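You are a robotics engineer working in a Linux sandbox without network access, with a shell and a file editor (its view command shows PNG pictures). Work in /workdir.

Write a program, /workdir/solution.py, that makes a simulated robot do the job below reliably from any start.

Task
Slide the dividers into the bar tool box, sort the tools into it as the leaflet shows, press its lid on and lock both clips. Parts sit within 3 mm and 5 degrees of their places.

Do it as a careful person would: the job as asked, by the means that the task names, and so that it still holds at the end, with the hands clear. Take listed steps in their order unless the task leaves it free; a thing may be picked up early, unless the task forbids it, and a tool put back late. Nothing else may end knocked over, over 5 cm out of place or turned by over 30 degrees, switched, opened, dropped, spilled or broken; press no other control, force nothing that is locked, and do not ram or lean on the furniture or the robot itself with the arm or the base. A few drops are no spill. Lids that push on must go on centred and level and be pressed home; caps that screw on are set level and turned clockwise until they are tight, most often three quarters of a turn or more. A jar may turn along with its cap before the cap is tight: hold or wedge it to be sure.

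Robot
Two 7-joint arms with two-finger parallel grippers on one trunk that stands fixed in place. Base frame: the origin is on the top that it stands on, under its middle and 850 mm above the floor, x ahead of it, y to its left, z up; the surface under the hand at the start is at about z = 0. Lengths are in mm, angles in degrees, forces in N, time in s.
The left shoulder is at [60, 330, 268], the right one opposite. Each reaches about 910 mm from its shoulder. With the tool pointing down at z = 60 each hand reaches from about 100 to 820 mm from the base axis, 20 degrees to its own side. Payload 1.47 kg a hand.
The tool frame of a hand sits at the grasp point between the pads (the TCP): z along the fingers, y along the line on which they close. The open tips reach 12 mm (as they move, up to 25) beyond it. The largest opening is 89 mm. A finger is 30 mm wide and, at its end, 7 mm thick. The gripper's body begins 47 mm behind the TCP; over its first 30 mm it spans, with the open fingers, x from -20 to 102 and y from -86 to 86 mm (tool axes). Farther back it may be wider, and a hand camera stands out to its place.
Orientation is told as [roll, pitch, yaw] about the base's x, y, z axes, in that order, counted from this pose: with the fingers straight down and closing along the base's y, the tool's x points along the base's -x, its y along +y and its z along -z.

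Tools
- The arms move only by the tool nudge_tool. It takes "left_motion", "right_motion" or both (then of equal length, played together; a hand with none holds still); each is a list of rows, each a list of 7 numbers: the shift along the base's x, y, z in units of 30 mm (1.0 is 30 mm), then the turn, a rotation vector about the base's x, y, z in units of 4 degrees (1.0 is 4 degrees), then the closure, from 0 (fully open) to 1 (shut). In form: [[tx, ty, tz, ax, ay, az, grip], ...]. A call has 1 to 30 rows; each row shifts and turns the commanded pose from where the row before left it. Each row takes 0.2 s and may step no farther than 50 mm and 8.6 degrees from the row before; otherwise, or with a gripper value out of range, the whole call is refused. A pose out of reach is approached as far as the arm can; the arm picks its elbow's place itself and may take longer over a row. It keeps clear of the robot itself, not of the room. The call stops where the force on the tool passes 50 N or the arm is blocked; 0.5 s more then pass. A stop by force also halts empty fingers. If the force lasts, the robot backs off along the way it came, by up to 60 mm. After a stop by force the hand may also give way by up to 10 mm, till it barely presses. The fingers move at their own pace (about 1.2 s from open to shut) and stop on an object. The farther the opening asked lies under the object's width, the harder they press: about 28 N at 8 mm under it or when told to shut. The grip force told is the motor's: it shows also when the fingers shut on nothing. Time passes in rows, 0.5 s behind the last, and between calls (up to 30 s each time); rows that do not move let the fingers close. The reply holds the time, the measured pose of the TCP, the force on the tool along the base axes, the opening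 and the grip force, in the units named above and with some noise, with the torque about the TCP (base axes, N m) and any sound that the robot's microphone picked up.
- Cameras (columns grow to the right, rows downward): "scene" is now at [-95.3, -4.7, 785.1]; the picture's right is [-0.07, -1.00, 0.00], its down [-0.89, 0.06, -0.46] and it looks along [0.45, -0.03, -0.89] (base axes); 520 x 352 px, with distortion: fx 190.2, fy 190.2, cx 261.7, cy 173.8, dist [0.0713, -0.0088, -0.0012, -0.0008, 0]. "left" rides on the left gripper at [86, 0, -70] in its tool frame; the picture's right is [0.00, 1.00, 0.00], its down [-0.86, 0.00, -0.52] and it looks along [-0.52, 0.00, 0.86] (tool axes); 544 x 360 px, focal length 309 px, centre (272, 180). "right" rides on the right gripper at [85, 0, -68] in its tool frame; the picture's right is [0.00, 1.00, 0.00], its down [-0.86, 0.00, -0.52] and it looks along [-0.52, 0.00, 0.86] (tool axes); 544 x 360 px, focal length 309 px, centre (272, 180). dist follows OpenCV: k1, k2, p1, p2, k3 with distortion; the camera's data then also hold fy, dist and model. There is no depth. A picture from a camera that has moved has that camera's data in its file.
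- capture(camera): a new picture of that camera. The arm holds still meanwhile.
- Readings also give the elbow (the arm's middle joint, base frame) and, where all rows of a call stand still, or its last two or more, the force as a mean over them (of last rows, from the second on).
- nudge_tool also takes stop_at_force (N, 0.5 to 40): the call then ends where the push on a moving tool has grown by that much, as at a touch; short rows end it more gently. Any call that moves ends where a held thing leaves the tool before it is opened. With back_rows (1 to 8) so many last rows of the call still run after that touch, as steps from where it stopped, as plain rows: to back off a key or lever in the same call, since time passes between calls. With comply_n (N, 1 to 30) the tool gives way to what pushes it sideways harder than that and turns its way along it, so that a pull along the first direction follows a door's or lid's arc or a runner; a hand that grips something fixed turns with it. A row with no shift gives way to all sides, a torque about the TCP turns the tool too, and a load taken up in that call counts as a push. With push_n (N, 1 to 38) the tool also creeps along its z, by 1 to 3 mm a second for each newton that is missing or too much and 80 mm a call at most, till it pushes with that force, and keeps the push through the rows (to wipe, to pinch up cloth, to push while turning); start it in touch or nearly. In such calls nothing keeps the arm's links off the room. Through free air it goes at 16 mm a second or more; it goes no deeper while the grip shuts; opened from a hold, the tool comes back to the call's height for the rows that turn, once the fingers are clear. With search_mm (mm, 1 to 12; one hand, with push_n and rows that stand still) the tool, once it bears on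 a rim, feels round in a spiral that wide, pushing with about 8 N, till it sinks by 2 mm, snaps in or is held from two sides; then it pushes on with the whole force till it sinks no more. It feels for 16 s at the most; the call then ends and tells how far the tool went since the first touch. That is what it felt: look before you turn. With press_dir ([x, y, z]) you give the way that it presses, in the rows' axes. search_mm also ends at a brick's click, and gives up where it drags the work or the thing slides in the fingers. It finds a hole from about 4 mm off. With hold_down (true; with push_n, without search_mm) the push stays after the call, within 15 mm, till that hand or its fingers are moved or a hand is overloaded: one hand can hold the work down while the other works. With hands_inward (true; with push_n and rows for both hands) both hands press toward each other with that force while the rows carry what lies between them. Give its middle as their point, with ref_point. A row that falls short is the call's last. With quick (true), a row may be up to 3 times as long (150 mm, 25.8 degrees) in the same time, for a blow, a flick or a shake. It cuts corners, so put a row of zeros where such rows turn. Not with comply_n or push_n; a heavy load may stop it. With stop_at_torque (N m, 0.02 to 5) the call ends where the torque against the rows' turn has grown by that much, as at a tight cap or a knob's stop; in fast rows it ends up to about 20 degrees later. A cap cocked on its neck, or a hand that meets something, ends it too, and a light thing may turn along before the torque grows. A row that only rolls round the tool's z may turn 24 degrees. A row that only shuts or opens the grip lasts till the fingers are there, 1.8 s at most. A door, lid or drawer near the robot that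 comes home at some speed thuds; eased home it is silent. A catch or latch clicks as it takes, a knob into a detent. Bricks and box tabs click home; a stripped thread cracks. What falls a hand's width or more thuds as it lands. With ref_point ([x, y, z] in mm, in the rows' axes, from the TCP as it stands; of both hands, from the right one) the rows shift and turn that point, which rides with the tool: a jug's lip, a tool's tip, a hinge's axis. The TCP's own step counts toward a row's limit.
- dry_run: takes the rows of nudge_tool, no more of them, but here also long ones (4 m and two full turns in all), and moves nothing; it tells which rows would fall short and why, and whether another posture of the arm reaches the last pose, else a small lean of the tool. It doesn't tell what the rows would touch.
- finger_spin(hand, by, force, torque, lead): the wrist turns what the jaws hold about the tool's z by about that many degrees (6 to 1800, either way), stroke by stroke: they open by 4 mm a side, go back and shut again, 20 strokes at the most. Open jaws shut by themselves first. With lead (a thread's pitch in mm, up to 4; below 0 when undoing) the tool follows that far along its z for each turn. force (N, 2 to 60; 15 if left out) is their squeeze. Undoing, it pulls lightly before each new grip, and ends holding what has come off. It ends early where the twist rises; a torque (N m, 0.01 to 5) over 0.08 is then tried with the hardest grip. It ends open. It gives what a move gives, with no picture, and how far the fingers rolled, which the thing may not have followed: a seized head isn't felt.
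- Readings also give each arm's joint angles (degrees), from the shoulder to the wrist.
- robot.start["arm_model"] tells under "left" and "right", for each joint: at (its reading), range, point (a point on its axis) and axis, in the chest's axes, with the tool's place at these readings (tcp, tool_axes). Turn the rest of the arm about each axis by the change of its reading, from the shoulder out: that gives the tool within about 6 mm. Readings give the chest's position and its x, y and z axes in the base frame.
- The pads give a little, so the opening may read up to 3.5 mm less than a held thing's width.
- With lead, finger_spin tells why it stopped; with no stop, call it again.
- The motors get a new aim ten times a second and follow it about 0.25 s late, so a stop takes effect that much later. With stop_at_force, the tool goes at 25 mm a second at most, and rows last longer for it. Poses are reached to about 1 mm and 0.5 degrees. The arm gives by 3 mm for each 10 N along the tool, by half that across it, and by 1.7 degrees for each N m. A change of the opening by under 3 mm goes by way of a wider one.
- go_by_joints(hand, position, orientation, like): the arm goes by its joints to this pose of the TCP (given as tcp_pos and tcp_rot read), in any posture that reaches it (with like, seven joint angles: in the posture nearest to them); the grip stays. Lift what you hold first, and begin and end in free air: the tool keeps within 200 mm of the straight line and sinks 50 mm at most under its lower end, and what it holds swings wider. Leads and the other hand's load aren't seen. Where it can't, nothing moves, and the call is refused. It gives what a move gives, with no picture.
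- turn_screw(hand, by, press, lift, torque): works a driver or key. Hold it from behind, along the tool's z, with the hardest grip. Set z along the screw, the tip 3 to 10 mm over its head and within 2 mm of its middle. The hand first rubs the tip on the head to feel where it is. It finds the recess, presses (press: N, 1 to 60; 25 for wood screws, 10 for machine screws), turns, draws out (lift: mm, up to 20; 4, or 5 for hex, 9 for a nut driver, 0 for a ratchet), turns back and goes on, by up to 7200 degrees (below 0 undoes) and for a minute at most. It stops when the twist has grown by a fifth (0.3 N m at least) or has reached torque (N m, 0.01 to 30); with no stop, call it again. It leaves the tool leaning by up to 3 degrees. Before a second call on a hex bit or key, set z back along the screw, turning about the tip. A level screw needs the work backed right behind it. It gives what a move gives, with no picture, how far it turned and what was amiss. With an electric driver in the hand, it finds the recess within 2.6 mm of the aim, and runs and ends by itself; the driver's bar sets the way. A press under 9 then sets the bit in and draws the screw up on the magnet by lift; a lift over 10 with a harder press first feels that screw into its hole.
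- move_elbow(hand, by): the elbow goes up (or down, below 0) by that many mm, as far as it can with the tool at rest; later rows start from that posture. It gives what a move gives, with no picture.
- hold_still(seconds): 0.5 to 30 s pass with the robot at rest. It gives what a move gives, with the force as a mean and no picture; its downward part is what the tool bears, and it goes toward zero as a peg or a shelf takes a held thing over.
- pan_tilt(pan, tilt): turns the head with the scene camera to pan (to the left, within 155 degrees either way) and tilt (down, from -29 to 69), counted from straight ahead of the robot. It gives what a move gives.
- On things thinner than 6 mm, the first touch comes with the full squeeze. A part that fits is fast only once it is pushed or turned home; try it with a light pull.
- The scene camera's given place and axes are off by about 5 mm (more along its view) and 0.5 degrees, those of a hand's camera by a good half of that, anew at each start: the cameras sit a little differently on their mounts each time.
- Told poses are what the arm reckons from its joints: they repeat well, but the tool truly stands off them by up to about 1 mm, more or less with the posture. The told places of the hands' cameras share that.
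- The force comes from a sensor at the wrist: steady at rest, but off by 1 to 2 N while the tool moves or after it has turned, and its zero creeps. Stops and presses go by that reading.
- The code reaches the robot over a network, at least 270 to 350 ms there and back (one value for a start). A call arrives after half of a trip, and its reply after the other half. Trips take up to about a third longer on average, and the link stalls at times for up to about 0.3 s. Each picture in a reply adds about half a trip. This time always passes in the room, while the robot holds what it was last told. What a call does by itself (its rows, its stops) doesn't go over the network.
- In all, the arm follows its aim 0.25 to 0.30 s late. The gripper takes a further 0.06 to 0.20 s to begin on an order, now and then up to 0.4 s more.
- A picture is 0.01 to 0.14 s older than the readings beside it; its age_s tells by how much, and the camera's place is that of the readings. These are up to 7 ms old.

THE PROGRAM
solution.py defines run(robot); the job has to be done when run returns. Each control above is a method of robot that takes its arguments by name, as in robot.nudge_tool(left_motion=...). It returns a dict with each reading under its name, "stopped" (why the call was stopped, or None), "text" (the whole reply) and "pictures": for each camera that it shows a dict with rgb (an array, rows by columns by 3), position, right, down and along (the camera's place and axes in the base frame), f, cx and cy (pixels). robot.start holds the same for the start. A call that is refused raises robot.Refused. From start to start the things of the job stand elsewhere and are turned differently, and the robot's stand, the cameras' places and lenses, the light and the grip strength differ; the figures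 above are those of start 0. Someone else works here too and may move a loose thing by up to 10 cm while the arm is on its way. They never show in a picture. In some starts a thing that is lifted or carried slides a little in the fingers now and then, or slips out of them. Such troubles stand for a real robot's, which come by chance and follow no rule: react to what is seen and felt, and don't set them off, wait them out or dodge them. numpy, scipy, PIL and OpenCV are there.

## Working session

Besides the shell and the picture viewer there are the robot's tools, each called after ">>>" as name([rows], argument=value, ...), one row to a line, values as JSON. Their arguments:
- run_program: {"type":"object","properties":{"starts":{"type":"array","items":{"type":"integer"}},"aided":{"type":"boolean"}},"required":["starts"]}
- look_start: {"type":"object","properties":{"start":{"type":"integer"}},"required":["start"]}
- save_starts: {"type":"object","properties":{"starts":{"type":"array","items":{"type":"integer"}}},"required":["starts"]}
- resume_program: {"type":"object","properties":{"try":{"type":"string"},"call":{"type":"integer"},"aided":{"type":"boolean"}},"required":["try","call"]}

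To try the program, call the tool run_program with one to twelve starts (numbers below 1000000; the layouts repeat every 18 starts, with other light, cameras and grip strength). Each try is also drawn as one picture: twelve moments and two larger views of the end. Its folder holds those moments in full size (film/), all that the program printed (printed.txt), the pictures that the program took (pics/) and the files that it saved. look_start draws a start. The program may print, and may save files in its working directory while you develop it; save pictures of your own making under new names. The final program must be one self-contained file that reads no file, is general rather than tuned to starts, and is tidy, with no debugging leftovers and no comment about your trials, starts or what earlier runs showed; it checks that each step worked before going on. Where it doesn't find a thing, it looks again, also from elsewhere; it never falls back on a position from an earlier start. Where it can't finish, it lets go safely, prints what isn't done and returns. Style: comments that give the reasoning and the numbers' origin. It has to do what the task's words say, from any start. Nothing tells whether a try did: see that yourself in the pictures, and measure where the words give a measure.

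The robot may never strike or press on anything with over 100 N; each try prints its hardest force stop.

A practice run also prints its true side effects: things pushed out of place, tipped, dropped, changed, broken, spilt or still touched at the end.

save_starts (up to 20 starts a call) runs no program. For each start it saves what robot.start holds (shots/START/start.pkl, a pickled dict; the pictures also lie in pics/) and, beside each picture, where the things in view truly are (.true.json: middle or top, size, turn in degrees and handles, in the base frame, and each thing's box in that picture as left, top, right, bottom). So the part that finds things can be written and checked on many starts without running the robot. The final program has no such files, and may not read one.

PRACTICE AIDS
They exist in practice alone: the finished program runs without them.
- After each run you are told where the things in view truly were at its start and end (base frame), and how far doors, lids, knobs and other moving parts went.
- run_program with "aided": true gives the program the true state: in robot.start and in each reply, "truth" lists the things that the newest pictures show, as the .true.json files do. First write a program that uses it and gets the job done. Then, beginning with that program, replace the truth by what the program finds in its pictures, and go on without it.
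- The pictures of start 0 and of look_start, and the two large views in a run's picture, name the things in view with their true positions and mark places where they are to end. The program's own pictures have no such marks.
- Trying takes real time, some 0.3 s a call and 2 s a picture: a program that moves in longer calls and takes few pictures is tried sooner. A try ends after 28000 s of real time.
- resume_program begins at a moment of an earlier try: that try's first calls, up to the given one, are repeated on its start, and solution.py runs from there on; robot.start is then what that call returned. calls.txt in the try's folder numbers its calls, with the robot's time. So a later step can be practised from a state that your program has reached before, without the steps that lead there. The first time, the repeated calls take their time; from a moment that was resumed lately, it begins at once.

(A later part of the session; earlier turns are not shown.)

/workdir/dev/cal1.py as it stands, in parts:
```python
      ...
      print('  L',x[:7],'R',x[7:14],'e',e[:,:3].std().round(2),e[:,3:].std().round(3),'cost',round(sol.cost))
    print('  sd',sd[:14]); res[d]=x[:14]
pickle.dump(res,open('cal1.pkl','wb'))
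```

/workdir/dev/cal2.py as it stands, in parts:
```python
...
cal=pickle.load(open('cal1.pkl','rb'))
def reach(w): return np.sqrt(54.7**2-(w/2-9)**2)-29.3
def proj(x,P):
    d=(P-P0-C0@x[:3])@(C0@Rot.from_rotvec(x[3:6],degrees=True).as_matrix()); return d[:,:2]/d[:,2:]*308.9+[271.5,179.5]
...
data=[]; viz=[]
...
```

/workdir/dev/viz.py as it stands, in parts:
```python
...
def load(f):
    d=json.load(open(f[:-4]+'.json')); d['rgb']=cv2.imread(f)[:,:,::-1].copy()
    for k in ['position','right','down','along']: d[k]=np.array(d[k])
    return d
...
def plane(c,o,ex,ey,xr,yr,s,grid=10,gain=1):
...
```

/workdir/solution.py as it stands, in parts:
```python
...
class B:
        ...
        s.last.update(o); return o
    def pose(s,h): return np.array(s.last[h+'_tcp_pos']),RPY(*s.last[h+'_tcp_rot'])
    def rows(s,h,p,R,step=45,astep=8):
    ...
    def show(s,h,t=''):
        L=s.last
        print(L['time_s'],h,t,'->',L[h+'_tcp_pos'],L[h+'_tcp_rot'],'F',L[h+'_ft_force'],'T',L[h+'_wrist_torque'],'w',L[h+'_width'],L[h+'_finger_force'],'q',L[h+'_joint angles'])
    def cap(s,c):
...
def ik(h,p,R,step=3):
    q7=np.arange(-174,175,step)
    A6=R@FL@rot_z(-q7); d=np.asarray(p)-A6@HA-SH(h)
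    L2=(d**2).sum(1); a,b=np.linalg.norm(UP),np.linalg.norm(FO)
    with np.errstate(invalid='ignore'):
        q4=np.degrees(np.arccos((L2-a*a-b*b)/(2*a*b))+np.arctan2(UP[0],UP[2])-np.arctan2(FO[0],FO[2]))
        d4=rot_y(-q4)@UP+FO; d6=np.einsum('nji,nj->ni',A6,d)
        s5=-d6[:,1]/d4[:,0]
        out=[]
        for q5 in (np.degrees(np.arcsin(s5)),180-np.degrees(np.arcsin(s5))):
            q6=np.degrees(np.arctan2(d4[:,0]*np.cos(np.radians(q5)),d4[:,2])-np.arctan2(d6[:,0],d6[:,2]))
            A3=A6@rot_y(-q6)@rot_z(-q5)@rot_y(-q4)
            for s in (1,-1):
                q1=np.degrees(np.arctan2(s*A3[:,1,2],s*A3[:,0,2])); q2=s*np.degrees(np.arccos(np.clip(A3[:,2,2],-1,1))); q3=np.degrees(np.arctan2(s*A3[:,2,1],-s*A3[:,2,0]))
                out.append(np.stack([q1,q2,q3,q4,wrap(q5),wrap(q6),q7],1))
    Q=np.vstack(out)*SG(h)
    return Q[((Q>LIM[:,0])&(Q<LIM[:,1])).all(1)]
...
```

View /tmp/a.png

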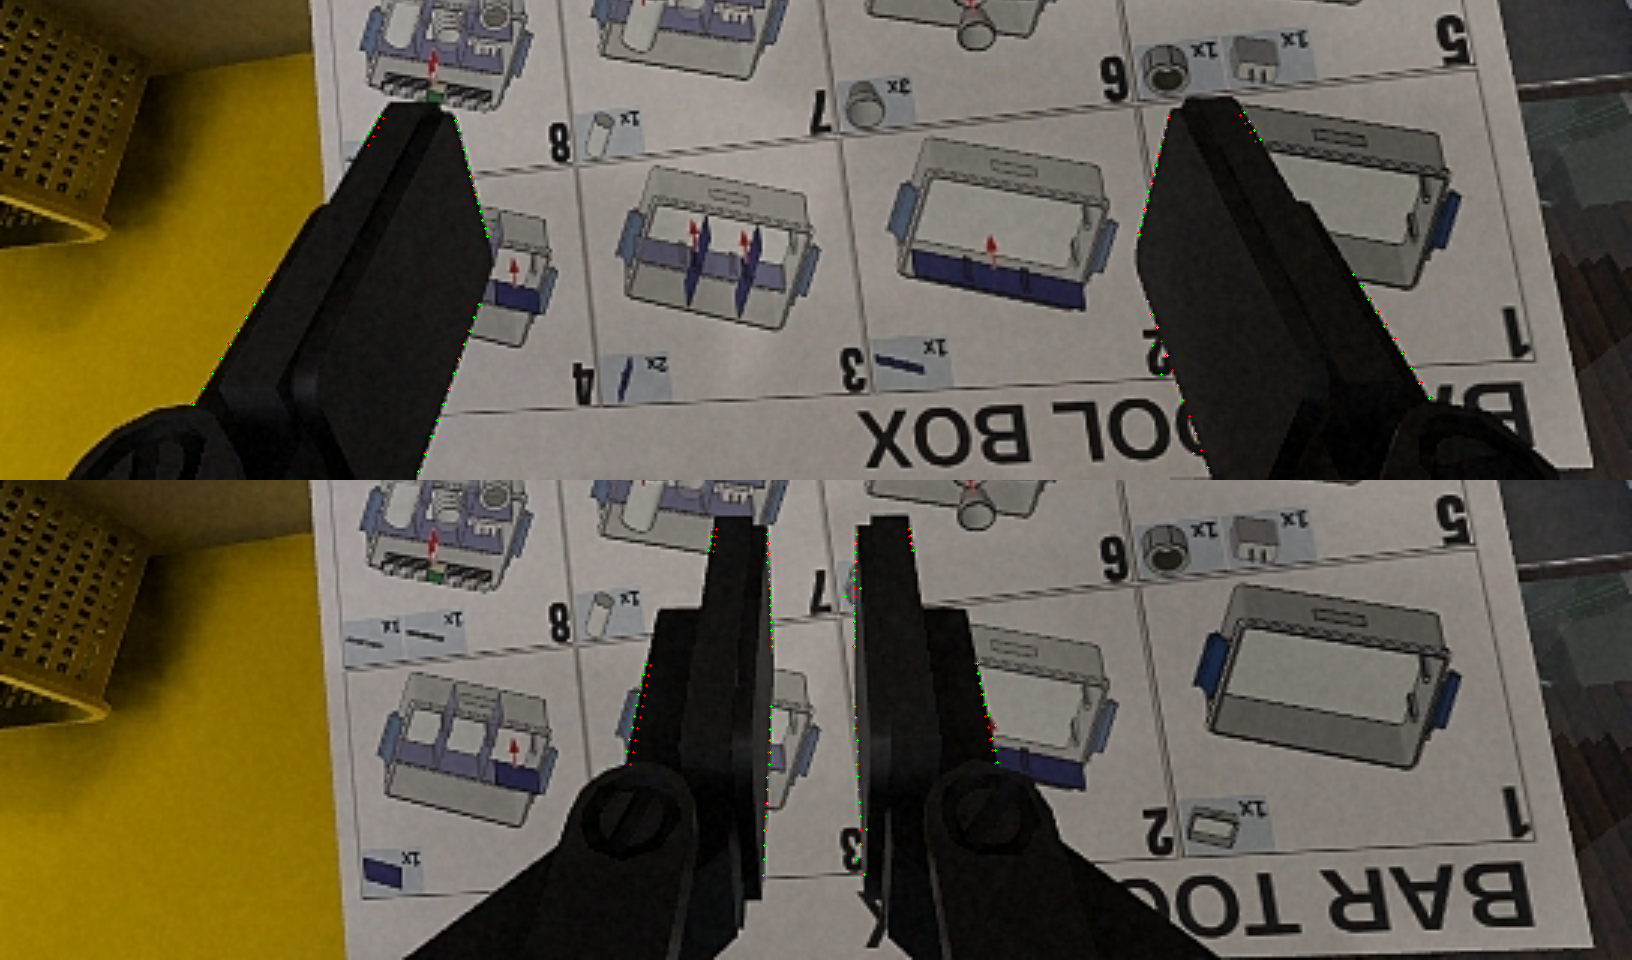

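```bash
cd /workdir/dev; sed -i "s/print('  sd',sd\[:14\]); res\[d\]=x\[:14\]/res[d]=(x[:14],np.linalg.pinv(sol.jac.T@sol.jac)[:14,:14])/" cal1.py; python3 cal1.py ../runs/006* >/dev/null; cat > cal3.py <<'E'
exec(open('cal2.py').read().split('# edges')[0])
# width, A(x,t,h), B, n
ED=[(0,(-15,0,7),(-15,0,33),14),(0,(11,0,0),(-10,0,0),14),(0,(15,7,8.5),(15,7,4),4),(0,(9,13,34),(9,13,20),10),(0,(14,6,1),(14,3,1),3),
    (1,(-15,0,7),(-15,0,33),10),(1,(11,0,0),(-10,0,0),10),(1,(15,7,8.5),(15,7,4),3),(1,(9,13.5,34),(9,13.5,20),8),(1,(14,6,1),(14,3,1),4),(1,(6,12.5,12),(6,9,12),4),(1,(15,11.5,39.5),(15,9.5,39.5),4)]
def pts(w,j,ED):
    P=[];D=[];I=[]
    for s in (1,-1):
        for k,(jj,A,B,n) in enumerate(ED):
            if jj!=j: continue
            A,B=[np.array([v[0],s*(w/2+v[1]),reach(w)-v[2]]) for v in (A,B)]
            t=np.linspace(0,1,n); P.append(A+t[:,None]*(B-A)); D.append(np.tile(s*(B-A),(n,1))); I+=[k]*n
    return np.vstack(P),np.vstack(D),np.array(I)
def samp(im,uv): return map_coordinates(im,[uv[...,1],uv[...,0]],order=1,mode='nearest')
old=pickle.load(open('cal2.pkl','rb')); data=[]; viz=[]
for d in cal:
    S=pickle.load(open(d+'/shots.pkl','rb'))
    for hi,h in enumerate(['left','right']):
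        V=[s for s in S if s['tag']=='fin' and s['hand']==h][::2]; x=old[len(data)][1]; ob=[]
        for j,s in enumerate(V):
            g=s['rgb'].astype(np.float32).mean(2); P,D,I=pts(s['w'],j,ED)
            uv=proj(x,P); t=proj(x,P+D*.01)-uv; t/=np.linalg.norm(t,axis=1)[:,None]; n=np.c_[-t[:,1],t[:,0]]
            r=np.arange(-9,9.01,.25); pr=samp(g,uv[:,None]+r[None,:,None]*n[:,None])
            gr=np.gradient(cv2.GaussianBlur(pr,(13,1),2.5),axis=1); k=np.clip(gr[:,6:-6].argmax(1)+6,1,len(r)-2); i=np.arange(len(k))
            off=r[k]+.25*np.clip(.5*(gr[i,k-1]-gr[i,k+1])/np.minimum(gr[i,k-1]-2*gr[i,k]+gr[i,k+1],-1e-6),-1,1)
            ob.append((s['w'],uv+off[:,None]*n,n,I))
        sl=slice(hi*7,hi*7+6); data.append((cal[d][0][sl],np.linalg.cholesky(np.linalg.inv(cal[d][1][sl,sl])).T,x,ob))
def model(p):
    out=[]
    for k,(j,A,B,n) in enumerate(ED):
        A=np.array(A,float);B=np.array(B,float)
        if A[1]!=B[1]: A[2]+=p[2*k];B[2]+=p[2*k]
        elif n<5: A[1]+=p[2*k];B[1]+=p[2*k]
        else: A[1]+=p[2*k];B[1]+=p[2*k+1]
        out.append((j,A,B,n))
    return out
def rs(x,ob,M): return np.concatenate([((m-proj(x,pts(w,j,M)[0]))*n).sum(1)-x[6] for j,(w,m,n,I) in enumerate(ob)])
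n=2*len(ED)
def F(z):
    M=model(z[:n]); X=z[n:].reshape(-1,7)
    return np.concatenate([np.r_[rs(x,ob,M)/.4,L@(x[:6]-c),x[6]/.3] for x,(c,L,_,ob) in zip(X,data)]+[z[:n]*.01])
z=least_squares(F,np.r_[np.zeros(n),np.concatenate([np.r_[d[0],0] for d in data])],loss='soft_l1',max_nfev=30).x
M=model(z[:n]); X=z[n:].reshape(-1,7)
for j,A,B,k in M: print(j,tuple(A.round(2).tolist()),tuple(B.round(2).tolist()),k)
E=[]
for x,(c,L,x0,ob) in zip(X,data):
    s=least_squares(lambda x:np.r_[rs(x,ob,M),x[3:]*1.5],np.r_[x0,0],loss='soft_l1',f_scale=.3); E.append(np.r_[s.x-x,np.median(abs(s.fun)),np.linalg.norm(L@(s.x[:6]-c))])
print(np.array(E),np.std(E,0),X.mean(0))
R=np.array([rs(x,d[3],M) for x,d in zip(X,data)]); I=np.r_[data[0][3][0][3],data[0][3][1][3]]
print(np.array([np.median(abs(R[:,I==k])) for k in range(len(ED))]))
E
python3 cal3.py
```

```text
0 (-15.0, 0.45, 7.0) (-15.0, -0.43, 33.0) 14
0 (11.0, 0.63, 0.0) (-10.0, 0.66, 0.0) 14
0 (15.0, 7.56, 8.5) (15.0, 7.56, 4.0) 4
0 (9.0, 13.08, 34.0) (9.0, 13.01, 20.0) 10
0 (14.0, 6.0, 0.18) (14.0, 3.0, 0.18) 3
1 (-15.0, 0.01, 7.0) (-15.0, 0.08, 33.0) 10
1 (11.0, 0.23, 0.0) (-10.0, 0.09, 0.0) 10
1 (15.0, 7.01, 8.5) (15.0, 7.01, 4.0) 3
1 (9.0, 13.64, 34.0) (9.0, 13.55, 20.0) 8
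1 (14.0, 6.0, -0.01) (14.0, 3.0, -0.01) 4
1 (6.0, 12.5, 9.48) (6.0, 9.0, 9.48) 4
1 (15.0, 11.5, 39.15) (15.0, 9.5, 39.15) 4
[[ 0.16 -0.56  0.26 -0.32 -0.07  0.01  0.03  0.22 10.57]
 [-0.09 -0.35  0.14 -0.18  0.04 -0.01  0.    0.19  6.13]
 [ 0.14 -0.32  0.14 -0.17 -0.06  0.03 -0.    0.16  5.11]
 [ 0.19 -0.66  0.28 -0.36 -0.09  0.02  0.02  0.16 14.83]
 [-0.18 -0.14  0.06 -0.07  0.07 -0.03  0.01  0.18  3.09]
 [-0.17  1.44 -0.76  0.79  0.07 -0.03 -0.03  0.43 39.4 ]
 [-0.13  0.11 -0.04  0.06  0.07  0.   -0.01  0.15  3.39]
 [ 0.01 -0.19  0.07 -0.1  -0.01 -0.01  0.    0.14  3.24]
 [-0.01  0.15 -0.06  0.08  0.01  0.01 -0.01  0.19  2.7 ]
 [-0.18 -0.39  0.15 -0.21  0.08 -0.01  0.01  0.13  7.33]
 [ 0.07  0.51 -0.23  0.28 -0.03  0.02 -0.01  0.19  8.28]
 [ 0.08  0.87 -0.4   0.47 -0.03  0.02 -0.03  0.24 16.96]] [0.13 0.6  0.29 0.33 0.06 0.02 0.02 0.08 9.9 ] [ 0.13 -0.41 -1.19  0.05 -0.07  0.01 -0.03]
[0.76 0.14 0.14 0.09 0.24 0.17 0.13 0.13 0.19 0.13 0.12 6.73]
```

```bash
cd /workdir/dev
python3 - <<'E'
from viz import *
import pickle,glob
np.set_printoptions(precision=1,suppress=True)
d='/workdir/runs/005_start10/pics/'
def ray(c,u,v):
    r=c['along']+c['right']*(u-c['cx']+.5)/c['f']+c['down']*(v-c['cy']+.5)/c['f']; return c['position'],r/np.linalg.norm(r)
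def tri(rs):
    A=sum(np.eye(3)-np.outer(r,r) for o,r in rs); b=sum((np.eye(3)-np.outer(r,r))@o for o,r in rs); return np.linalg.solve(A,b)
def m(f,o,x,y): return ray(load(d+f+'.png'),543-(x-o[0])/1.1,359-(y-o[1])/1.1)
A=('028_right',(1196,792));B=('031_right',(0,1188))
print('pole base',tri([m(*A,1455,990),m(*B,296,1405)]),'plate',tri([m(*A,1474,1017),m(*B,358,1428)]))
for r in (m(*A,1441,792),m(*B,258,1188)): print('pole',r[0]-r[1]*r[0][1]/r[1][1])
for x,y in ((255,1470),(341,1470),(297,1518)):
    r=m(*B,x,y); t=-(r[0][:2]@r[1][:2])/(r[1][:2]@r[1][:2]); print(r[0]+t*r[1])
seen={}
for s in pickle.load(open('/workdir/runs/006_start0/shots.pkl','rb')):
    for t in s['truth']: seen[t['name']]=t
for n,t in seen.items():
    if 'tray' in n or 'pitch' in n or 'bask' in n or not any(k in n for k in ['divider','clip','cup','straw','box','roll','charger','whisk']): print(t)
S=pickle.load(open('/workdir/runs/006_start0/shots.pkl','rb'))
ims=[plane(S[0],[0,0,z],[0,-1,0],[1,0,0],(-900,900),(-100,900),.5,grid=100,gain=1.3) for z in (0,280)]
cv2.imwrite('/tmp/a.png',np.hstack(ims))
E
```

```text
pole base [ -4.4   1.8 105.4] plate [ 63.8   4.6 103.1]
pole [ -8.8   0.  311.5]
pole [-39.1   0.  296.2]
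[-34.5 -33.8  28.6]
[42.7 20.2 28.3]
[ -1.5  -1.1 -57.6]
{'name': 'water pitcher lid', 'centre': [616.0, 488.0, 288.0], 'size': [195.0, 195.0, 43.0], 'yaw': -111.0, 'tilt': 0, 'foot_top_z': [266.0, 309.0]}
{'name': 'water pitcher', 'centre': [599.0, 494.0, 150.0], 'size': [184.0, 220.0, 299.0], 'yaw': -111.0, 'tilt': 0, 'foot_top_z': [0.0, 299.0], 'handles': [[502.0, 532.0, 156.0]]}
{'name': 'left tool tray', 'centre': [345.0, 255.0, 10.0], 'size': [280.0, 310.0, 20.0], 'yaw': -90.0, 'tilt': 0, 'foot_top_z': [0.0, 20.0]}
{'name': 'right tool tray', 'centre': [317.0, -374.0, 5.0], 'size': [280.0, 310.0, 9.0], 'yaw': -95.0, 'tilt': 0, 'foot_top_z': [0.0, 9.0]}
```

View /tmp/a.png

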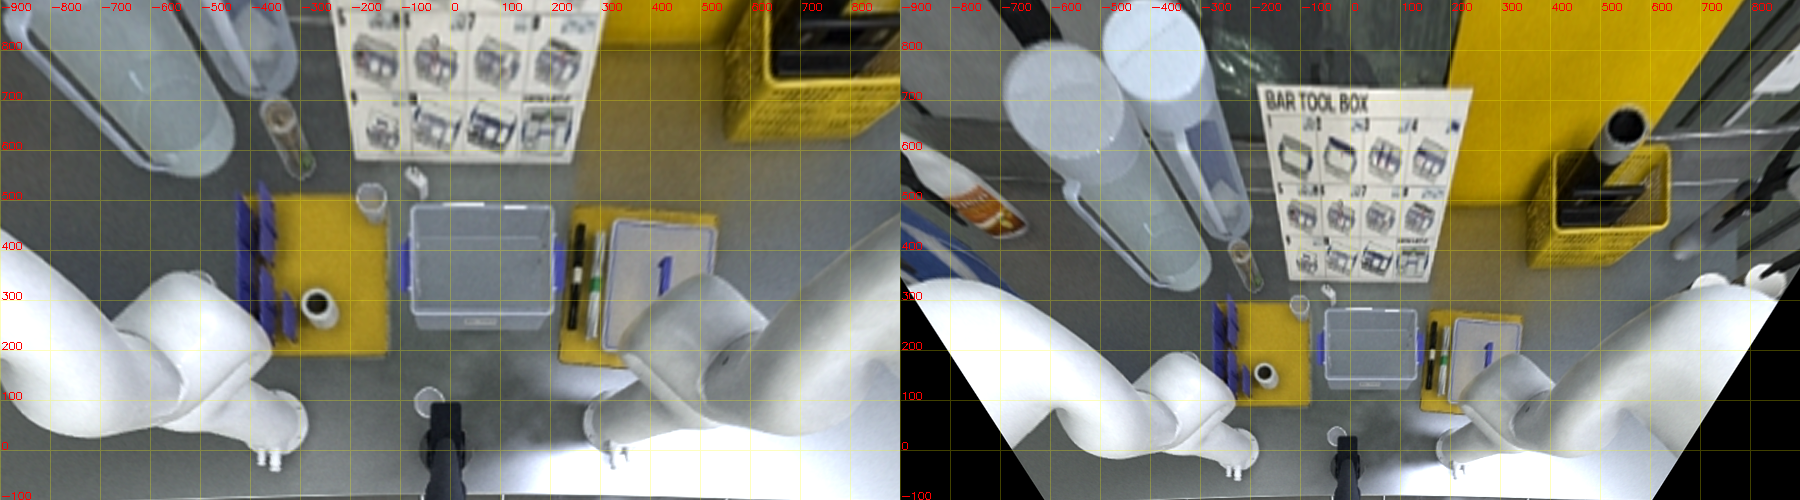

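```bash
cd /workdir/dev; cat > p0_head.py <<'E'
"""Pack the bar tool box as its leaflet shows, press the lid on and lock both clips.

Lengths are in mm, angles in degrees, forces in N.  A pose is a 4 x 4 matrix.  The box's own
frame has its origin on the table under the box's middle, x along the long side and y toward
the back, that is away from the label, as in the leaflet's view from above.
"""
import itertools

import cv2
import numpy as np
from scipy.ndimage import gaussian_filter1d
from scipy.optimize import least_squares
from scipy.spatial.transform import Rotation


class Trouble(Exception):
    """A step has not worked; the text says what was seen or felt."""


class Lost(Trouble):
    """The thing that was carried is no longer between the fingers."""


class NoWay(Trouble):
    """The arm cannot get to a pose with room to spare; it has not moved."""


# ---------------------------------------------------------------------------------------------
# Poses
# ---------------------------------------------------------------------------------------------

UP = np.array([0.0, 0.0, 1.0])
FINGERS_DOWN = np.diag([-1.0, 1.0, -1.0])       # the tool's axes at roll = pitch = yaw = 0


def rot(axis, angle):
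    """Turn about x, y or z (axis 0, 1, 2); an array of angles gives an array of matrices."""
    angle = np.radians(np.asarray(angle, float))
    i, j = (axis + 1) % 3, (axis + 2) % 3
    out = np.zeros(angle.shape + (3, 3))
    out[..., axis, axis] = 1
    out[..., i, i] = out[..., j, j] = np.cos(angle)
    out[..., j, i] = np.sin(angle)
    out[..., i, j] = -np.sin(angle)
    return out


def pose(at=(0, 0, 0), axes=None, roll=0.0, pitch=0.0, yaw=0.0):
    out = np.eye(4)
    out[:3, :3] = rot(2, yaw) @ rot(1, pitch) @ rot(0, roll) if axes is None else axes
    out[:3, 3] = at
    return out


def tool_pose(at, yaw=0.0, pitch=0.0, roll=0.0):
    return pose(at, rot(2, yaw) @ rot(1, pitch) @ rot(0, roll) @ FINGERS_DOWN)


def inverse(frame):
    return pose(-frame[:3, 3] @ frame[:3, :3], frame[:3, :3].T)


def apply(frame, points):
    return np.asarray(points, float) @ frame[:3, :3].T + frame[:3, 3]


def shifted(frame, by):
    return pose(frame[:3, 3] + by, frame[:3, :3])


def raised(frame, by):
    return shifted(frame, UP * by)


def at_height(frame, z):
    return raised(frame, z - frame[2, 3])


def turn_of(vector):
    return Rotation.from_rotvec(vector, degrees=True).as_matrix()


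def difference(start, end):
    """The shift and the rotation vector, in base axes, that lead from one pose to another."""
    turn = Rotation.from_matrix(end[:3, :3] @ start[:3, :3].T)
    return end[:3, 3] - start[:3, 3], turn.as_rotvec(degrees=True)


def heading(vector):
    return float(np.degrees(np.arctan2(vector[1], vector[0])))


def angle_between(a, b):
    return float(np.degrees(np.arccos(np.clip(np.dot(a, b), -1, 1))))


def wrap(angle, period=360.0):
    return (angle + period / 2) % period - period / 2


def length(vectors):
    return np.linalg.norm(vectors, axis=-1)


def unit(vectors):
    return vectors / np.maximum(length(vectors), 1e-9)[..., None]


E
cat > p1_arm.py <<'E'
# ---------------------------------------------------------------------------------------------
# The room, as far as the arms have to keep clear of it
# ---------------------------------------------------------------------------------------------

def block(x, y, top, half_x=0.0, half_y=0.0, radius=0.0, yaw=0.0, foot=-100.0):
    """An upright block with rounded corners; with a radius alone it is a cylinder."""
    return [x, y, np.cos(np.radians(yaw)), np.sin(np.radians(yaw)), half_x, half_y, radius,
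            foot, top]


def blocks_in(frame, parts):
    """Blocks (x, y, top, half_x, half_y) that are given in the frame of an upright thing."""
    return [block(*apply(frame, part[:3]), *part[3:], yaw=heading(frame[:, 0])) for part in parts]


class Room:
    """Named groups of blocks above the table."""

    def __init__(self):
        # The robot's own camera mast: a round foot, a plate and a pole that leans backward.
        pole = [block(-0.13 * (z - 100), 0, z + 45, radius=26, foot=z - 45)
                for z in range(140, 800, 90)]
        self.groups = {'mast': [block(0, 0, 90, radius=48), block(-19, 0, 108, 91, 25, foot=85),
                                block(-95, 0, 860, radius=70, foot=720)] + pole}

    def gaps(self, balls, ignore=(), extra=()):
        """Distance from each ball (x, y, z, radius) to the nearest block."""
        rows = [b for name, group in self.groups.items() if name not in ignore for b in group]
        x, y, cos, sin, half_x, half_y, radius, foot, top = np.array(rows + list(extra)).T
        dx, dy, z = balls[..., :1] - x, balls[..., 1:2] - y, balls[..., 2:3]
        along, across = abs(dx * cos + dy * sin) - half_x, abs(dy * cos - dx * sin) - half_y
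        side = (np.hypot(np.maximum(along, 0), np.maximum(across, 0))
                + np.minimum(np.maximum(along, across), 0) - radius)
        over = np.maximum(z - top, foot - z)
        gap = (np.hypot(np.maximum(side, 0), np.maximum(over, 0))
               + np.minimum(np.maximum(side, over), 0))
        return gap.min(-1) - balls[..., 3]


# ---------------------------------------------------------------------------------------------
# The arms
# ---------------------------------------------------------------------------------------------

WIDEST = 89.0
# The links with all joints at zero, worked out from robot.start["arm_model"].
UPPER_ARM = np.array([52.5, 0.0, 293.05])
FOREARM = np.array([-77.5, 0.0, 342.55])
WRIST_TO_TCP = np.array([-76.0, 0.0, 246.9])
TOOL_ON_FLANGE = np.diag([-1.0, -1.0, 1.0])
ELBOW, WRIST = 2, 7                             # rows of Arm.links()
TRAVEL_Z = 240.0        # a load that hangs 100 under the TCP still clears the tallest tool (111)


def tip_reach(width):
    """How far the tips stand beyond the TCP: the fingers swing on links 54.7 long."""
    return np.sqrt(54.7 ** 2 - (width / 2 - 9) ** 2) - 29.3


def hand_balls(width):
    """The hand as balls in the tool's frame, measured in pictures from the other hand."""
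    tip, half = tip_reach(width), width / 2
    side = [(x, half + 3.5, tip - up, 3.5) for x in (-12, 0, 12) for up in (3.5, 14, 25, 36)]
    side += [(x, half + 8, tip - up, 5.5) for x in (-4, 4) for up in (15, 24, 33)]
    side += [(x, half + out, tip - up, 7) for x in (-8, 8)
             for out, up in ((10, 45), (18, 54), (27, 62))]
    side += [(0, 46 + 0.72 * half, -43 - 0.45 * half, 9), (0, 38 + 0.86 * half, tip - 66, 8)]
    side += [(0, y, z, r) for z, r in ((-67, 21), (-90, 27), (-118, 34)) for y in (10, 53 - r)]
    middle = [(-39, 0, -88, 19), (-39, 0, -108, 19),            # the box on the hand's back
              (88, 0, -72, 21), (62, 0, -92, 10),               # the camera and its stalk
              (0, 0, -160, 42), (0, 0, -200, 44)]
    return np.array(side + [(x, -y, z, r) for x, y, z, r in side] + middle, float)


def place_balls(frames, balls):
    """Balls given in a frame, in base axes; frames may be an array of poses."""
    middle = balls[:, :3] @ np.swapaxes(frames[..., :3, :3], -1, -2) + frames[..., None, :3, 3]
    return np.concatenate([middle, np.broadcast_to(balls[:, 3:], middle.shape[:-1] + (1,))], -1)


def ball_gap(some, others):
    apart = length(some[..., :, None, :3] - others[..., None, :, :3])
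    return (apart - some[..., :, None, 3] - others[..., None, :, 3]).min((-1, -2))


class Arm:
    """One arm: its readings, its postures and its moves."""

    def __init__(self, robot, name, room):
        self.robot, self.name, self.room = robot, name, room
        model = robot.start['arm_model'][name]
        self.side = 1 if name == 'left' else -1
        self.shoulder = np.add(model['point'][0], robot.start['chest position'])
        self.limits = np.array(model['range']).T
        # The left arm counts its four rolling joints the other way round.
        self.signs = np.array([-self.side, 1] * 3 + [-self.side])
        self.other = None
        self.closure = 0.0
        self.load = None            # what the hand carries, as balls in the tool's frame
        self.read(robot.start)
        self.aim = self.pose        # the commanded pose, from which the next rows count

    def read(self, reply):
        roll, pitch, yaw = reply[self.name + '_tcp_rot']
        self.pose = tool_pose(reply[self.name + '_tcp_pos'], yaw, pitch, roll)
        self.joints = np.array(reply[self.name + '_joint angles'], float)
        self.width = reply[self.name + '_width']
        self.force = np.array(reply[self.name + '_ft_force'], float)
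        self.torque = np.array(reply[self.name + '_wrist_torque'], float)

    def take(self, reply):
        self.read(reply)
        self.other.read(reply)
        return reply

    # Kinematics

    def links(self, joints):
        """The arm as balls from the upper arm to the wrist, and the tool's pose."""
        q = np.asarray(joints) * self.signs
        upper = rot(2, q[..., 0]) @ rot(1, q[..., 1]) @ rot(2, q[..., 2])
        fore = upper @ rot(1, q[..., 3])
        last = fore @ rot(2, q[..., 4]) @ rot(1, q[..., 5])
        elbow = self.shoulder + upper @ UPPER_ARM
        wrist = elbow + fore @ FOREARM
        middles = [self.shoulder + upper @ (UP * z) for z in (100, 200)] + [elbow]
        middles += [elbow + fore @ np.array([-77.5, 0, z]) for z in (60, 130, 200, 270)]
        middles += [wrist, wrist + last @ np.array([-70.0, 0, 10])]
        radii = np.array([70, 65, 85, 65, 55, 55, 60, 65, 52.0])[:, None]
        middles = np.stack(middles, -2)
        balls = np.concatenate([middles, np.broadcast_to(radii, middles.shape[:-1] + (1,))], -1)
        tool = np.tile(np.eye(4), q.shape[:-1] + (1, 1))
        tool[..., :3, :3] = last @ rot(2, q[..., 6]) @ TOOL_ON_FLANGE
        tool[..., :3, 3] = wrist + last @ WRIST_TO_TCP
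        return balls, tool

    def postures(self, goal):
        """All postures that reach a pose, solved in closed form for each angle of joint 7."""
        q7 = np.arange(-172.0, 173, 2)
        last = goal[:3, :3] @ TOOL_ON_FLANGE @ rot(2, -q7)
        span = goal[:3, 3] - last @ WRIST_TO_TCP - self.shoulder
        a, b = length(UPPER_ARM), length(FOREARM)
        found = []
        with np.errstate(invalid='ignore', divide='ignore'):
            q4 = np.degrees(np.arccos(((span ** 2).sum(1) - a * a - b * b) / (2 * a * b))
                            + np.arctan2(*UPPER_ARM[::2]) - np.arctan2(*FOREARM[::2]))
            in_fore = rot(1, -q4) @ UPPER_ARM + FOREARM
            in_last = np.einsum('nji,nj->ni', last, span)
            first = np.degrees(np.arcsin(-in_last[:, 1] / in_fore[:, 0]))
            for q5, sign in itertools.product((first, wrap(180 - first)), (1, -1)):
                q6 = np.degrees(np.arctan2(in_fore[:, 0] * np.cos(np.radians(q5)), in_fore[:, 2])
                                - np.arctan2(in_last[:, 0], in_last[:, 2]))
                upper = last @ rot(1, -q6) @ rot(2, -q5) @ rot(1, -q4)
                q1 = np.degrees(np.arctan2(sign * upper[:, 1, 2], sign * upper[:, 0, 2]))
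                q2 = sign * np.degrees(np.arccos(np.clip(upper[:, 2, 2], -1, 1)))
                q3 = np.degrees(np.arctan2(sign * upper[:, 2, 1], -sign * upper[:, 2, 0]))
                found.append(np.stack([q1, q2, q3, q4, q5, wrap(q6), q7], 1))
        found = np.vstack(found)
        # Upper arm and forearm are never rolled over: getting there would swing the hand widely.
        return found[(self.margin(found) > 2) & (abs(found[:, 2]) < 100) & (abs(found[:, 4]) < 125)]

    def margin(self, joints):
        return np.minimum(joints - self.limits[0], self.limits[1] - joints).min(-1)

    def body(self):
        balls, tool = self.links(self.joints)
        return np.vstack([balls, place_balls(tool, hand_balls(self.width))])

    def columns(self):
        return [block(*arm.shoulder[:2], top, radius=radius, foot=foot)
                for arm in (self, self.other)
                for foot, top, radius in ((0, 12, 64), (0, 170, 50), (170, 330, 75))]

    def link_gap(self, balls):
        """Least distance of the links to the room, the table and the two arms' columns."""
        outer = balls[..., ELBOW + 3:, :]
        return np.minimum.reduce([self.room.gaps(balls[..., :ELBOW + 3, :]).min(-1),
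                                  self.room.gaps(outer, extra=self.columns()).min(-1),
                                  (balls[..., 2] - balls[..., 3]).min(-1)])

    def hand_gap(self, frames, width, ignore=(), load=None):
        """Least distance of the hand, and of its load, to the room."""
        balls = hand_balls(width) if load is None else np.vstack([hand_balls(width), load])
        balls = place_balls(frames, balls)
        return np.minimum(self.room.gaps(balls, ignore, self.columns()),
                          balls[..., 2] - balls[..., 3] + 6).min(-1)

    def plan(self, path):
        """(cost, posture at path[0]) from which the arm best follows a path of nearby poses."""
        first = joints = self.postures(path[0])
        if not len(first):
            return np.inf, None
        first = joints = first[np.argsort(self.strain(first))[:90:3]]
        worst = np.zeros(len(first))
        for index, goal in enumerate(path):
            if index:
                options = self.postures(goal)
                if not len(options):
                    return np.inf, None
                steps = length(joints[:, None] - options)
                joints = options[steps.argmin(1)]
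                worst = np.where(steps.min(1) > 90, np.inf, worst)
            gap = self.link_gap(self.links(joints)[0])
            cost = self.strain(joints) + np.maximum(50 - gap, 0) / 12
            worst = np.maximum(worst, np.where(gap < 8, np.inf, cost))
        return worst.min(), first[worst.argmin()]

    def strain(self, joints):
        """Small with the elbow on top, the joints far from their stops and the arm bent."""
        return ((joints[..., 2] / 60) ** 2 + (joints[..., 4] / 80) ** 2
                + (joints[..., 6] / 250) ** 2 + (np.maximum(25 - self.margin(joints), 0) / 10) ** 2
                + (np.maximum(60 - joints[..., 3], 0) / 15) ** 2)

    def way_gap(self, start, end):
        """Room to spare while the joints run evenly from one posture to another."""
        count = int(abs(end - start).max() / 4) + 3
        balls, tools = self.links(np.linspace(start, end, count))
        hand = place_balls(tools, hand_balls(self.width)[::3])
        gap = np.minimum.reduce([
            self.link_gap(balls), self.hand_gap(tools, self.width, load=self.load),
            ball_gap(np.concatenate([balls, hand], 1), self.other.body()),
            ball_gap(hand, balls[:, :ELBOW + 1])])
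        # Ends that are themselves near something must not rule the way out.
        share = np.linspace(0, 1, count)
        wanted = np.minimum(25, np.minimum(gap[0] - 4 + 40 * share, gap[-1] - 4 + 40 * share[::-1]))
        return (gap - wanted).min()

    def outward(self, point):
        """The yaw that puts the camera on the side away from the shoulder: joint 7 is then 0."""
        return heading(np.asarray(point)[:2] - self.shoulder[:2]) + 180

    def ways(self, joints):
        """Clear chains of postures that end in this one, the most direct first."""
        if self.way_gap(self.joints, joints) >= 0:
            yield [joints]
        ends = [self.pose, self.links(joints)[1]]
        stops = []
        for rise, share in itertools.product((60, 150), (0.5, 0.0, 1.0)):
            like = self.joints + share * (joints - self.joints)
            stop = at_height(self.links(like)[1], max(e[2, 3] for e in ends) + rise)
            options = self.postures(stop)
            if len(options):
                stops.append(options[length(options - like).argmin()])
        for swing, q7 in itertools.product((35, 0, 60, -40), (self.joints[6], joints[6])):
            stops.append(np.array([swing, -35, 0, 122, 0, 93, q7]))     # folded, hand 360 high
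        from_here = [s for s in stops if self.way_gap(self.joints, s) >= 0]
        to_there = [s for s in stops if self.way_gap(s, joints) >= 0]
        pairs = list(itertools.product(from_here, to_there))
        yield from ([a, joints] for a, b in pairs if a is b)
        yield from ([a, b, joints] for a, b in pairs if a is not b and self.way_gap(a, b) >= 0)

    # Moves

    def travel(self, goal, joints=None):
        """Go through free air by the joints."""
        if joints is None:
            cost, joints = self.plan([goal])
            if not np.isfinite(cost):
                raise NoWay(f'the {self.name} arm does not reach {goal[:3, 3].round()}')
        for _ in range(3):
            began = self.joints
            for chain in itertools.islice(self.ways(joints), 6):
                try:
                    for stop in chain:
                        self.swing(stop, goal if stop is joints else self.links(stop)[1])
                    return
                except self.robot.Refused:
                    if abs(self.joints - began).max() > 1:
                        break
            else:
                break
        raise NoWay(f'the {self.name} arm finds no clear way to {goal[:3, 3].round()}')

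    def swing(self, joints, goal):
        """One even run of the joints, halved while it bulges more than go_by_joints allows."""
        track = self.links(np.linspace(self.joints, joints, 11))[1]
        points = track[:, :3, 3]
        bulge = length(points - np.linspace(points[0], points[-1], 11)).max()
        if bulge > 150 or points[:, 2].min() < min(points[0, 2], points[-1, 2]) - 35:
            self.swing((self.joints + joints) / 2, track[5])
        angles = Rotation.from_matrix(goal[:3, :3] @ FINGERS_DOWN).as_euler('xyz', degrees=True)
        reply = self.take(self.robot.go_by_joints(
            hand=self.name, position=goal[:3, 3].tolist(), orientation=angles.tolist(),
            like=joints.tolist()))
        self.aim = goal
        if self.was_stopped(reply):
            raise Trouble(f'the {self.name} arm was stopped: {reply["stopped"]}')

    def was_stopped(self, reply):
        if reply['stopped']:
            self.aim = self.pose
        return bool(reply['stopped'])

    def rows(self, path, step):
        """Rows along a path of poses, each at most `step` mm and 8 degrees long."""
        rows = []
        for start, end in zip(path, path[1:]):
            shift, turn = difference(start, end)
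            count = int(max(length(shift) / step, length(turn) / min(8, step))) + 1
            rows += [(shift / count / 30).tolist() + (turn / count / 4).tolist()
                     + [self.closure]] * count
        return rows

    def send(self, rows, **options):
        return self.take(self.robot.nudge_tool(**{self.name + '_motion': rows}, **options))

    def move(self, *path, step=30.0, **options):
        """Go along straight lines.  Returns False if a stop ended the move."""
        rows = self.rows((self.aim,) + path, step)
        self.aim = path[-1]
        for first in range(0, len(rows), 30):
            if self.was_stopped(self.send(rows[first:first + 30], **options)):
                return False
        return True

    def steer(self, goal, step=30.0, **options):
        """Like move, but makes up for the present offset between the aim and the true pose."""
        shift, turn = difference(self.pose, goal)
        aim = pose(self.aim[:3, 3] + shift, turn_of(turn) @ self.aim[:3, :3])
        return self.move(aim, step=step, **options)

    def can_follow(self, *path):
        """Ask the robot whether its own body or its joints would hold it back on this path."""
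        reply = self.robot.dry_run(**{self.name + '_motion': self.rows((self.aim,) + path, 45)[:30]})
        return f'{self.name} hand would fall short' not in reply

    def grip(self, width):
        self.closure = float(np.clip(1 - width / WIDEST, 0, 1))
        self.send([[0.0] * 6 + [self.closure]])

    def rest(self, seconds=0.5):
        self.take(self.robot.hold_still(seconds=seconds))

    def park(self):
        """Fold the arm away to its own side, hand high, out of the other arm's way."""
        joints = np.array([-50.0, -38, 0, 120, 0, 98, 0])
        if abs(self.joints - joints).max() > 10:
            self.travel(self.links(joints)[1], joints)


E
cat > dbg.py <<'E'

# ---- development wrapper
import sys, time, pickle, traceback
class Spy:
    def __init__(s, robot):
        s._r = robot; s.start = robot.start; s.Refused = robot.Refused; s.truth = {}; s.n = 0
        s.log = open('log.txt', 'w'); s.note(robot.start)
    def note(s, o):
        s.now = o.get('truth') or getattr(s, 'now', [])
    def __getattr__(s, name):
        f = getattr(s._r, name)
        def call(**k):
            try: o = f(**k)
            except s.Refused as e:
                print('   REFUSED', name, e, k if name == 'go_by_joints' else '', file=s.log, flush=True); raise
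            s.n += 1; s.note(o)
            h = k.get('hand') or ('left' if 'left_motion' in k else 'right' if 'right_motion' in k else getattr(s, 'h', 'left')); s.h = h
            extra = [l for l in o['text'].split('\n') if not l.startswith(('time_s', 'left_', 'right_', 'chest', 'head', 'taken', 'left joints allow', 'right joints allow'))]
            opt = {a: b for a, b in k.items() if a not in ('hand', 'left_motion', 'right_motion', 'position', 'orientation', 'like')}
            t = f'   #{s.n} {name[:5]} {h[0]} {opt or ""}'
            if h + '_motion' in k: t += ' d=' + str((np.sum(k[h + '_motion'], 0)[:3] * 30).round(1).tolist())
            if 'time_s' in o: t += f" t={o['time_s']} {o[h+'_tcp_pos']} {o[h+'_tcp_rot']} F{o[h+'_ft_force']} T{o[h+'_wrist_torque']} w={o[h+'_width']}/{o[h+'_finger_force']}"
            if name == 'go_by_joints': t += ' q' + str(np.round(o[h + '_joint angles']).astype(int).tolist())
            print(t.replace(', ', ','), *extra, file=s.log, flush=True)
            return o
        return call
_run = run
def run(robot):
    np.set_printoptions(precision=1, suppress=True, linewidth=200)
    spy = Spy(robot); out = sys.stdout; sys.stdout = spy.log; t0 = time.time()
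    globals()['SPY'] = spy
    try: _run(spy)
    except Exception:
        traceback.print_exc(file=spy.log); print('CRASH', traceback.format_exc()[-300:], file=out)
    finally:
        if 'finish' in globals(): finish()
        print('real', round(time.time() - t0), 'cpu', round(time.process_time())); spy.log.flush(); sys.stdout = out
E
cat > x0.py <<'E'
def setup(robot):
    room=Room(); L,R=Arm(robot,'left',room),Arm(robot,'right',room); L.other,R.other=R,L
    x,y=345,371
    room.groups['back']=[block(x+271,y+117,309,radius=100),block(x+170,y+155,280,radius=30),block(x+395,y-25,290,radius=90),block(x+290,y-40,260,radius=25)]+[block(x+225+.51*z+100,y-408,z+45,100,210) for z in range(0,260,45)]
    return L,R,room
def truth(robot,*names):
    T=robot.capture(camera='scene')['truth']
    bx=[t for t in T if t['name']=='bar tool box']
    B=pose([*bx[0]['centre'][:2],0],yaw=bx[0]['yaw']) if bx else BOX
    print('TRUTH box',bx and (bx[0]['centre'],bx[0]['yaw']),[(t['name'],apply(inverse(B),t['centre']).round().tolist(),t.get('yaw'),t.get('tilt'),t.get('now')) for t in T if any(n in t['name'] for n in names)])
BOX=pose([333,-66,0],yaw=-90)
def best(arm,goals,z=TRAVEL_Z):
    P=[(arm.plan([at_height(g,z),g]),g) for g in goals]; (c,q),g=min(P,key=lambda p:p[0][0]); print('plan',[round(float(p[0][0]),1) for p in P])
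    arm.travel(at_height(g,z),q); return g
def both(g): return [g,g@pose(yaw=180)]
def down(arm,g,f=6,pre=(45,25),step=5):
    arm.move(raised(g,pre[0]))
    for p in pre[1:]: arm.steer(raised(g,p))
    return arm.steer(g,step=step,stop_at_force=f)
def up(arm): arm.move(at_height(arm.aim,TRAVEL_Z))
E
cat > x1.py <<'E'
def run(robot):
    L,R,room=setup(robot); R.park()
    for src,dst in (((345,371),(0,41.5,0)),((270,331),(-40.5,-25,90)),((420,331),(40.5,-25,90)),((250,291),(-81,-25,0))):
        L.grip(20)
        g=best(L,both(tool_pose([*src,61-20+25]))); down(L,g); L.grip(0); up(L)
        g=best(L,both(BOX@tool_pose([*dst[:2],57-20+25-3],dst[2]))); down(L,g,6,(100,75,64)); L.rest(); L.grip(12); up(L)
        truth(robot,'divider')
    L.grip(45)
    g=best(L,both(tool_pose([511,55,26+25],47))); down(L,g); L.grip(0); up(L)
    g=best(L,both(BOX@tool_pose([-81,8.25,26+25]))); down(L,g,4,(90,65)); L.grip(30); up(L)
    L.grip(0)
    g=best(L,both(tool_pose([270,237,46-12+25]))); down(L,g); L.grip(22); up(L); robot.capture(camera='left')
    g=best(L,both(BOX@tool_pose([-81,-58,40-12+25],90))); down(L,g,4,(90,65)); L.grip(4); up(L)
    robot.capture(camera='left');L.park()
    truth(robot,'divider','roll','charger')
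E
cat p0_head.py p1_arm.py x0.py x1.py dbg.py > ../solution.py
```

```text
(no output)
```

>>> run_program(starts=[0], aided=true)

```text
start 0: the program ran to its end; ended at 57 s after 34 calls; force stops 0; side effects: tb cross1 is still touched; picture: runs/007_start0/film.png
truly, at the start (base frame, mm): bar tool box middle [333.0, -66.0, 43.0], turned -90.0 degrees; long divider middle [345.0, 371.0, 34.0], turned 0.0 degrees; cross divider middle [420.0, 331.0, 34.0], turned 0.0 degrees; cross divider middle [270.0, 331.0, 34.0], turned 0.0 degrees; short divider middle [250.0, 291.0, 34.0], turned 0.0 degrees; sticker roll middle [270.0, 237.0, 26.0], turned -90.0 degrees; spare charger middle [511.0, 55.0, 29.0], turned 47.0 degrees; cased whisk middle [564.0, 282.0, 53.0], turned -8.0 degrees; straw bundle middle [336.0, -253.0, 15.0], turned -5.0 degrees; straw bundle middle [319.0, -290.0, 15.0], turned -5.0 degrees; small measuring cup middle [87.0, 31.0, 24.0], turned -180.0 degrees; small measuring cup middle [301.0, 447.0, 24.0], turned 71.0 degrees; small measuring cup middle [461.0, 136.0, 30.0], turned -79.0 degrees; tool box lid middle [314.0, -410.0, 24.0], turned -5.0 degrees; right lid clip middle [333.0, -204.0, 58.0], turned to 149.5 degrees (shut 0.0, open 150.0); tool box leaflet middle [666.0, -37.0, 133.0], turned -91.0 degrees
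truly, at the end (base frame, mm): bar tool box middle [331.0, -67.0, 43.0], turned -90.0 degrees; long divider middle [373.0, -68.0, 32.0], turned -90.0 degrees; cross divider middle [420.0, 331.0, 34.0], turned 0.0 degrees; cross divider middle [432.0, 189.0, 386.0], turned -1.0 degrees; short divider middle [250.0, 291.0, 34.0], turned 0.0 degrees; sticker roll middle [270.0, 237.0, 26.0], turned -90.0 degrees; spare charger middle [511.0, 55.0, 29.0], turned 47.0 degrees; cased whisk middle [564.0, 282.0, 53.0], turned -8.0 degrees; straw bundle middle [336.0, -253.0, 15.0], turned -5.0 degrees; straw bundle middle [319.0, -290.0, 15.0], turned -5.0 degrees; small measuring cup middle [87.0, 31.0, 24.0], turned -180.0 degrees; small measuring cup middle [301.0, 447.0, 24.0], turned 71.0 degrees; small measuring cup middle [461.0, 136.0, 30.0], turned -79.0 degrees; tool box lid middle [314.0, -410.0, 24.0], turned -5.0 degrees; water pitcher lid middle [616.0, 488.0, 288.0], turned -111.0 degrees; left lid clip middle [332.0, 71.0, 58.0], turned to 149.5 degrees (shut 0.0, open 150.0)
truly, parts that move: right lid clip turns from 0 (shut) to 150 (open) degrees: 149.5 at the start, 149.5 to 149.5 on the way, 149.5 at the end; left lid clip turns from 0 (shut) to 150 (open) degrees: 149.5 at the start, 149.5 to 149.5 on the way, 149.5 at the end
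CRASH tion.py", line 461, in best
    arm.travel(at_height(g,z),q); return g
    ~~~~~~~~~~^^^^^^^^^^^^^^^^^^
  File "solution.py", line 379, in travel
    raise NoWay(f'the {self.name} arm finds no clear way to {goal[:3, 3].round()}')
<run_path>.NoWay: the left arm finds no clear way to [308. -26. 240.]
```

```bash
cd /workdir/runs; grep -a "stop\|TRUTH\|REFU\|hold\|real\|Error\|sound\|/2[0-9]\.[0-9]" $(ls -d 0* | tail -1)/log.txt | grep -av "go_by\|d=\[[-0-9.]*,[-0-9.]*,[-0-9.]\{4,\}\] t.*[0-9]$" | cut -c1-400
```

```text
   #7 nudge l  d=[0.0,0.0,0.0] t=16.7 [344.7,370.3,65.6] [-0.5,0.1,179.9] F[0.3,1.3,-0.1] T[0.04,0.01,0.1] w=3.0/24.8
   #13 nudge l {'stop_at_force': 6} d=[-0.9,-1.0,-64.7] t=28.5 [373.9,-67.4,63.1] [0.0,0.0,90.1] F[-0.1,-0.4,0.2] T[-0.04,-0.01,0.01] w=2.7/24.9 stopped in row 13 (left hand): the force on the tool changed by as much as was asked; the commanded pose now lies on the row's line, as far along as the tool got
   #14 hold_ l {'seconds': 0.5} t=29.9 [374.0,-67.3,63.0] [0.0,0.0,90.1] F[-0.3,-0.2,0.1] T[0.01,0.01,0.0] w=2.7/25.0
TRUTH box ([331.0, -67.0, 43.0], -90.0) [('long divider', [1.0, 42.0, 32.0], -90.0, 0, None), ('cross divider', [-398.0, 89.0, 34.0], 0.0, 0, None), ('cross divider', [-398.0, -61.0, 34.0], 0.0, 0, None), ('short divider', [-358.0, -81.0, 34.0], 0.0, 0, None)]
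   #24 nudge l  d=[0.0,0.0,0.0] t=46.2 [270.5,331.0,66.0] [0.0,-0.1,180.0] F[0.0,0.0,-0.2] T[0.0,-0.01,0.0] w=12.9/27.9
real 73 cpu 1
```

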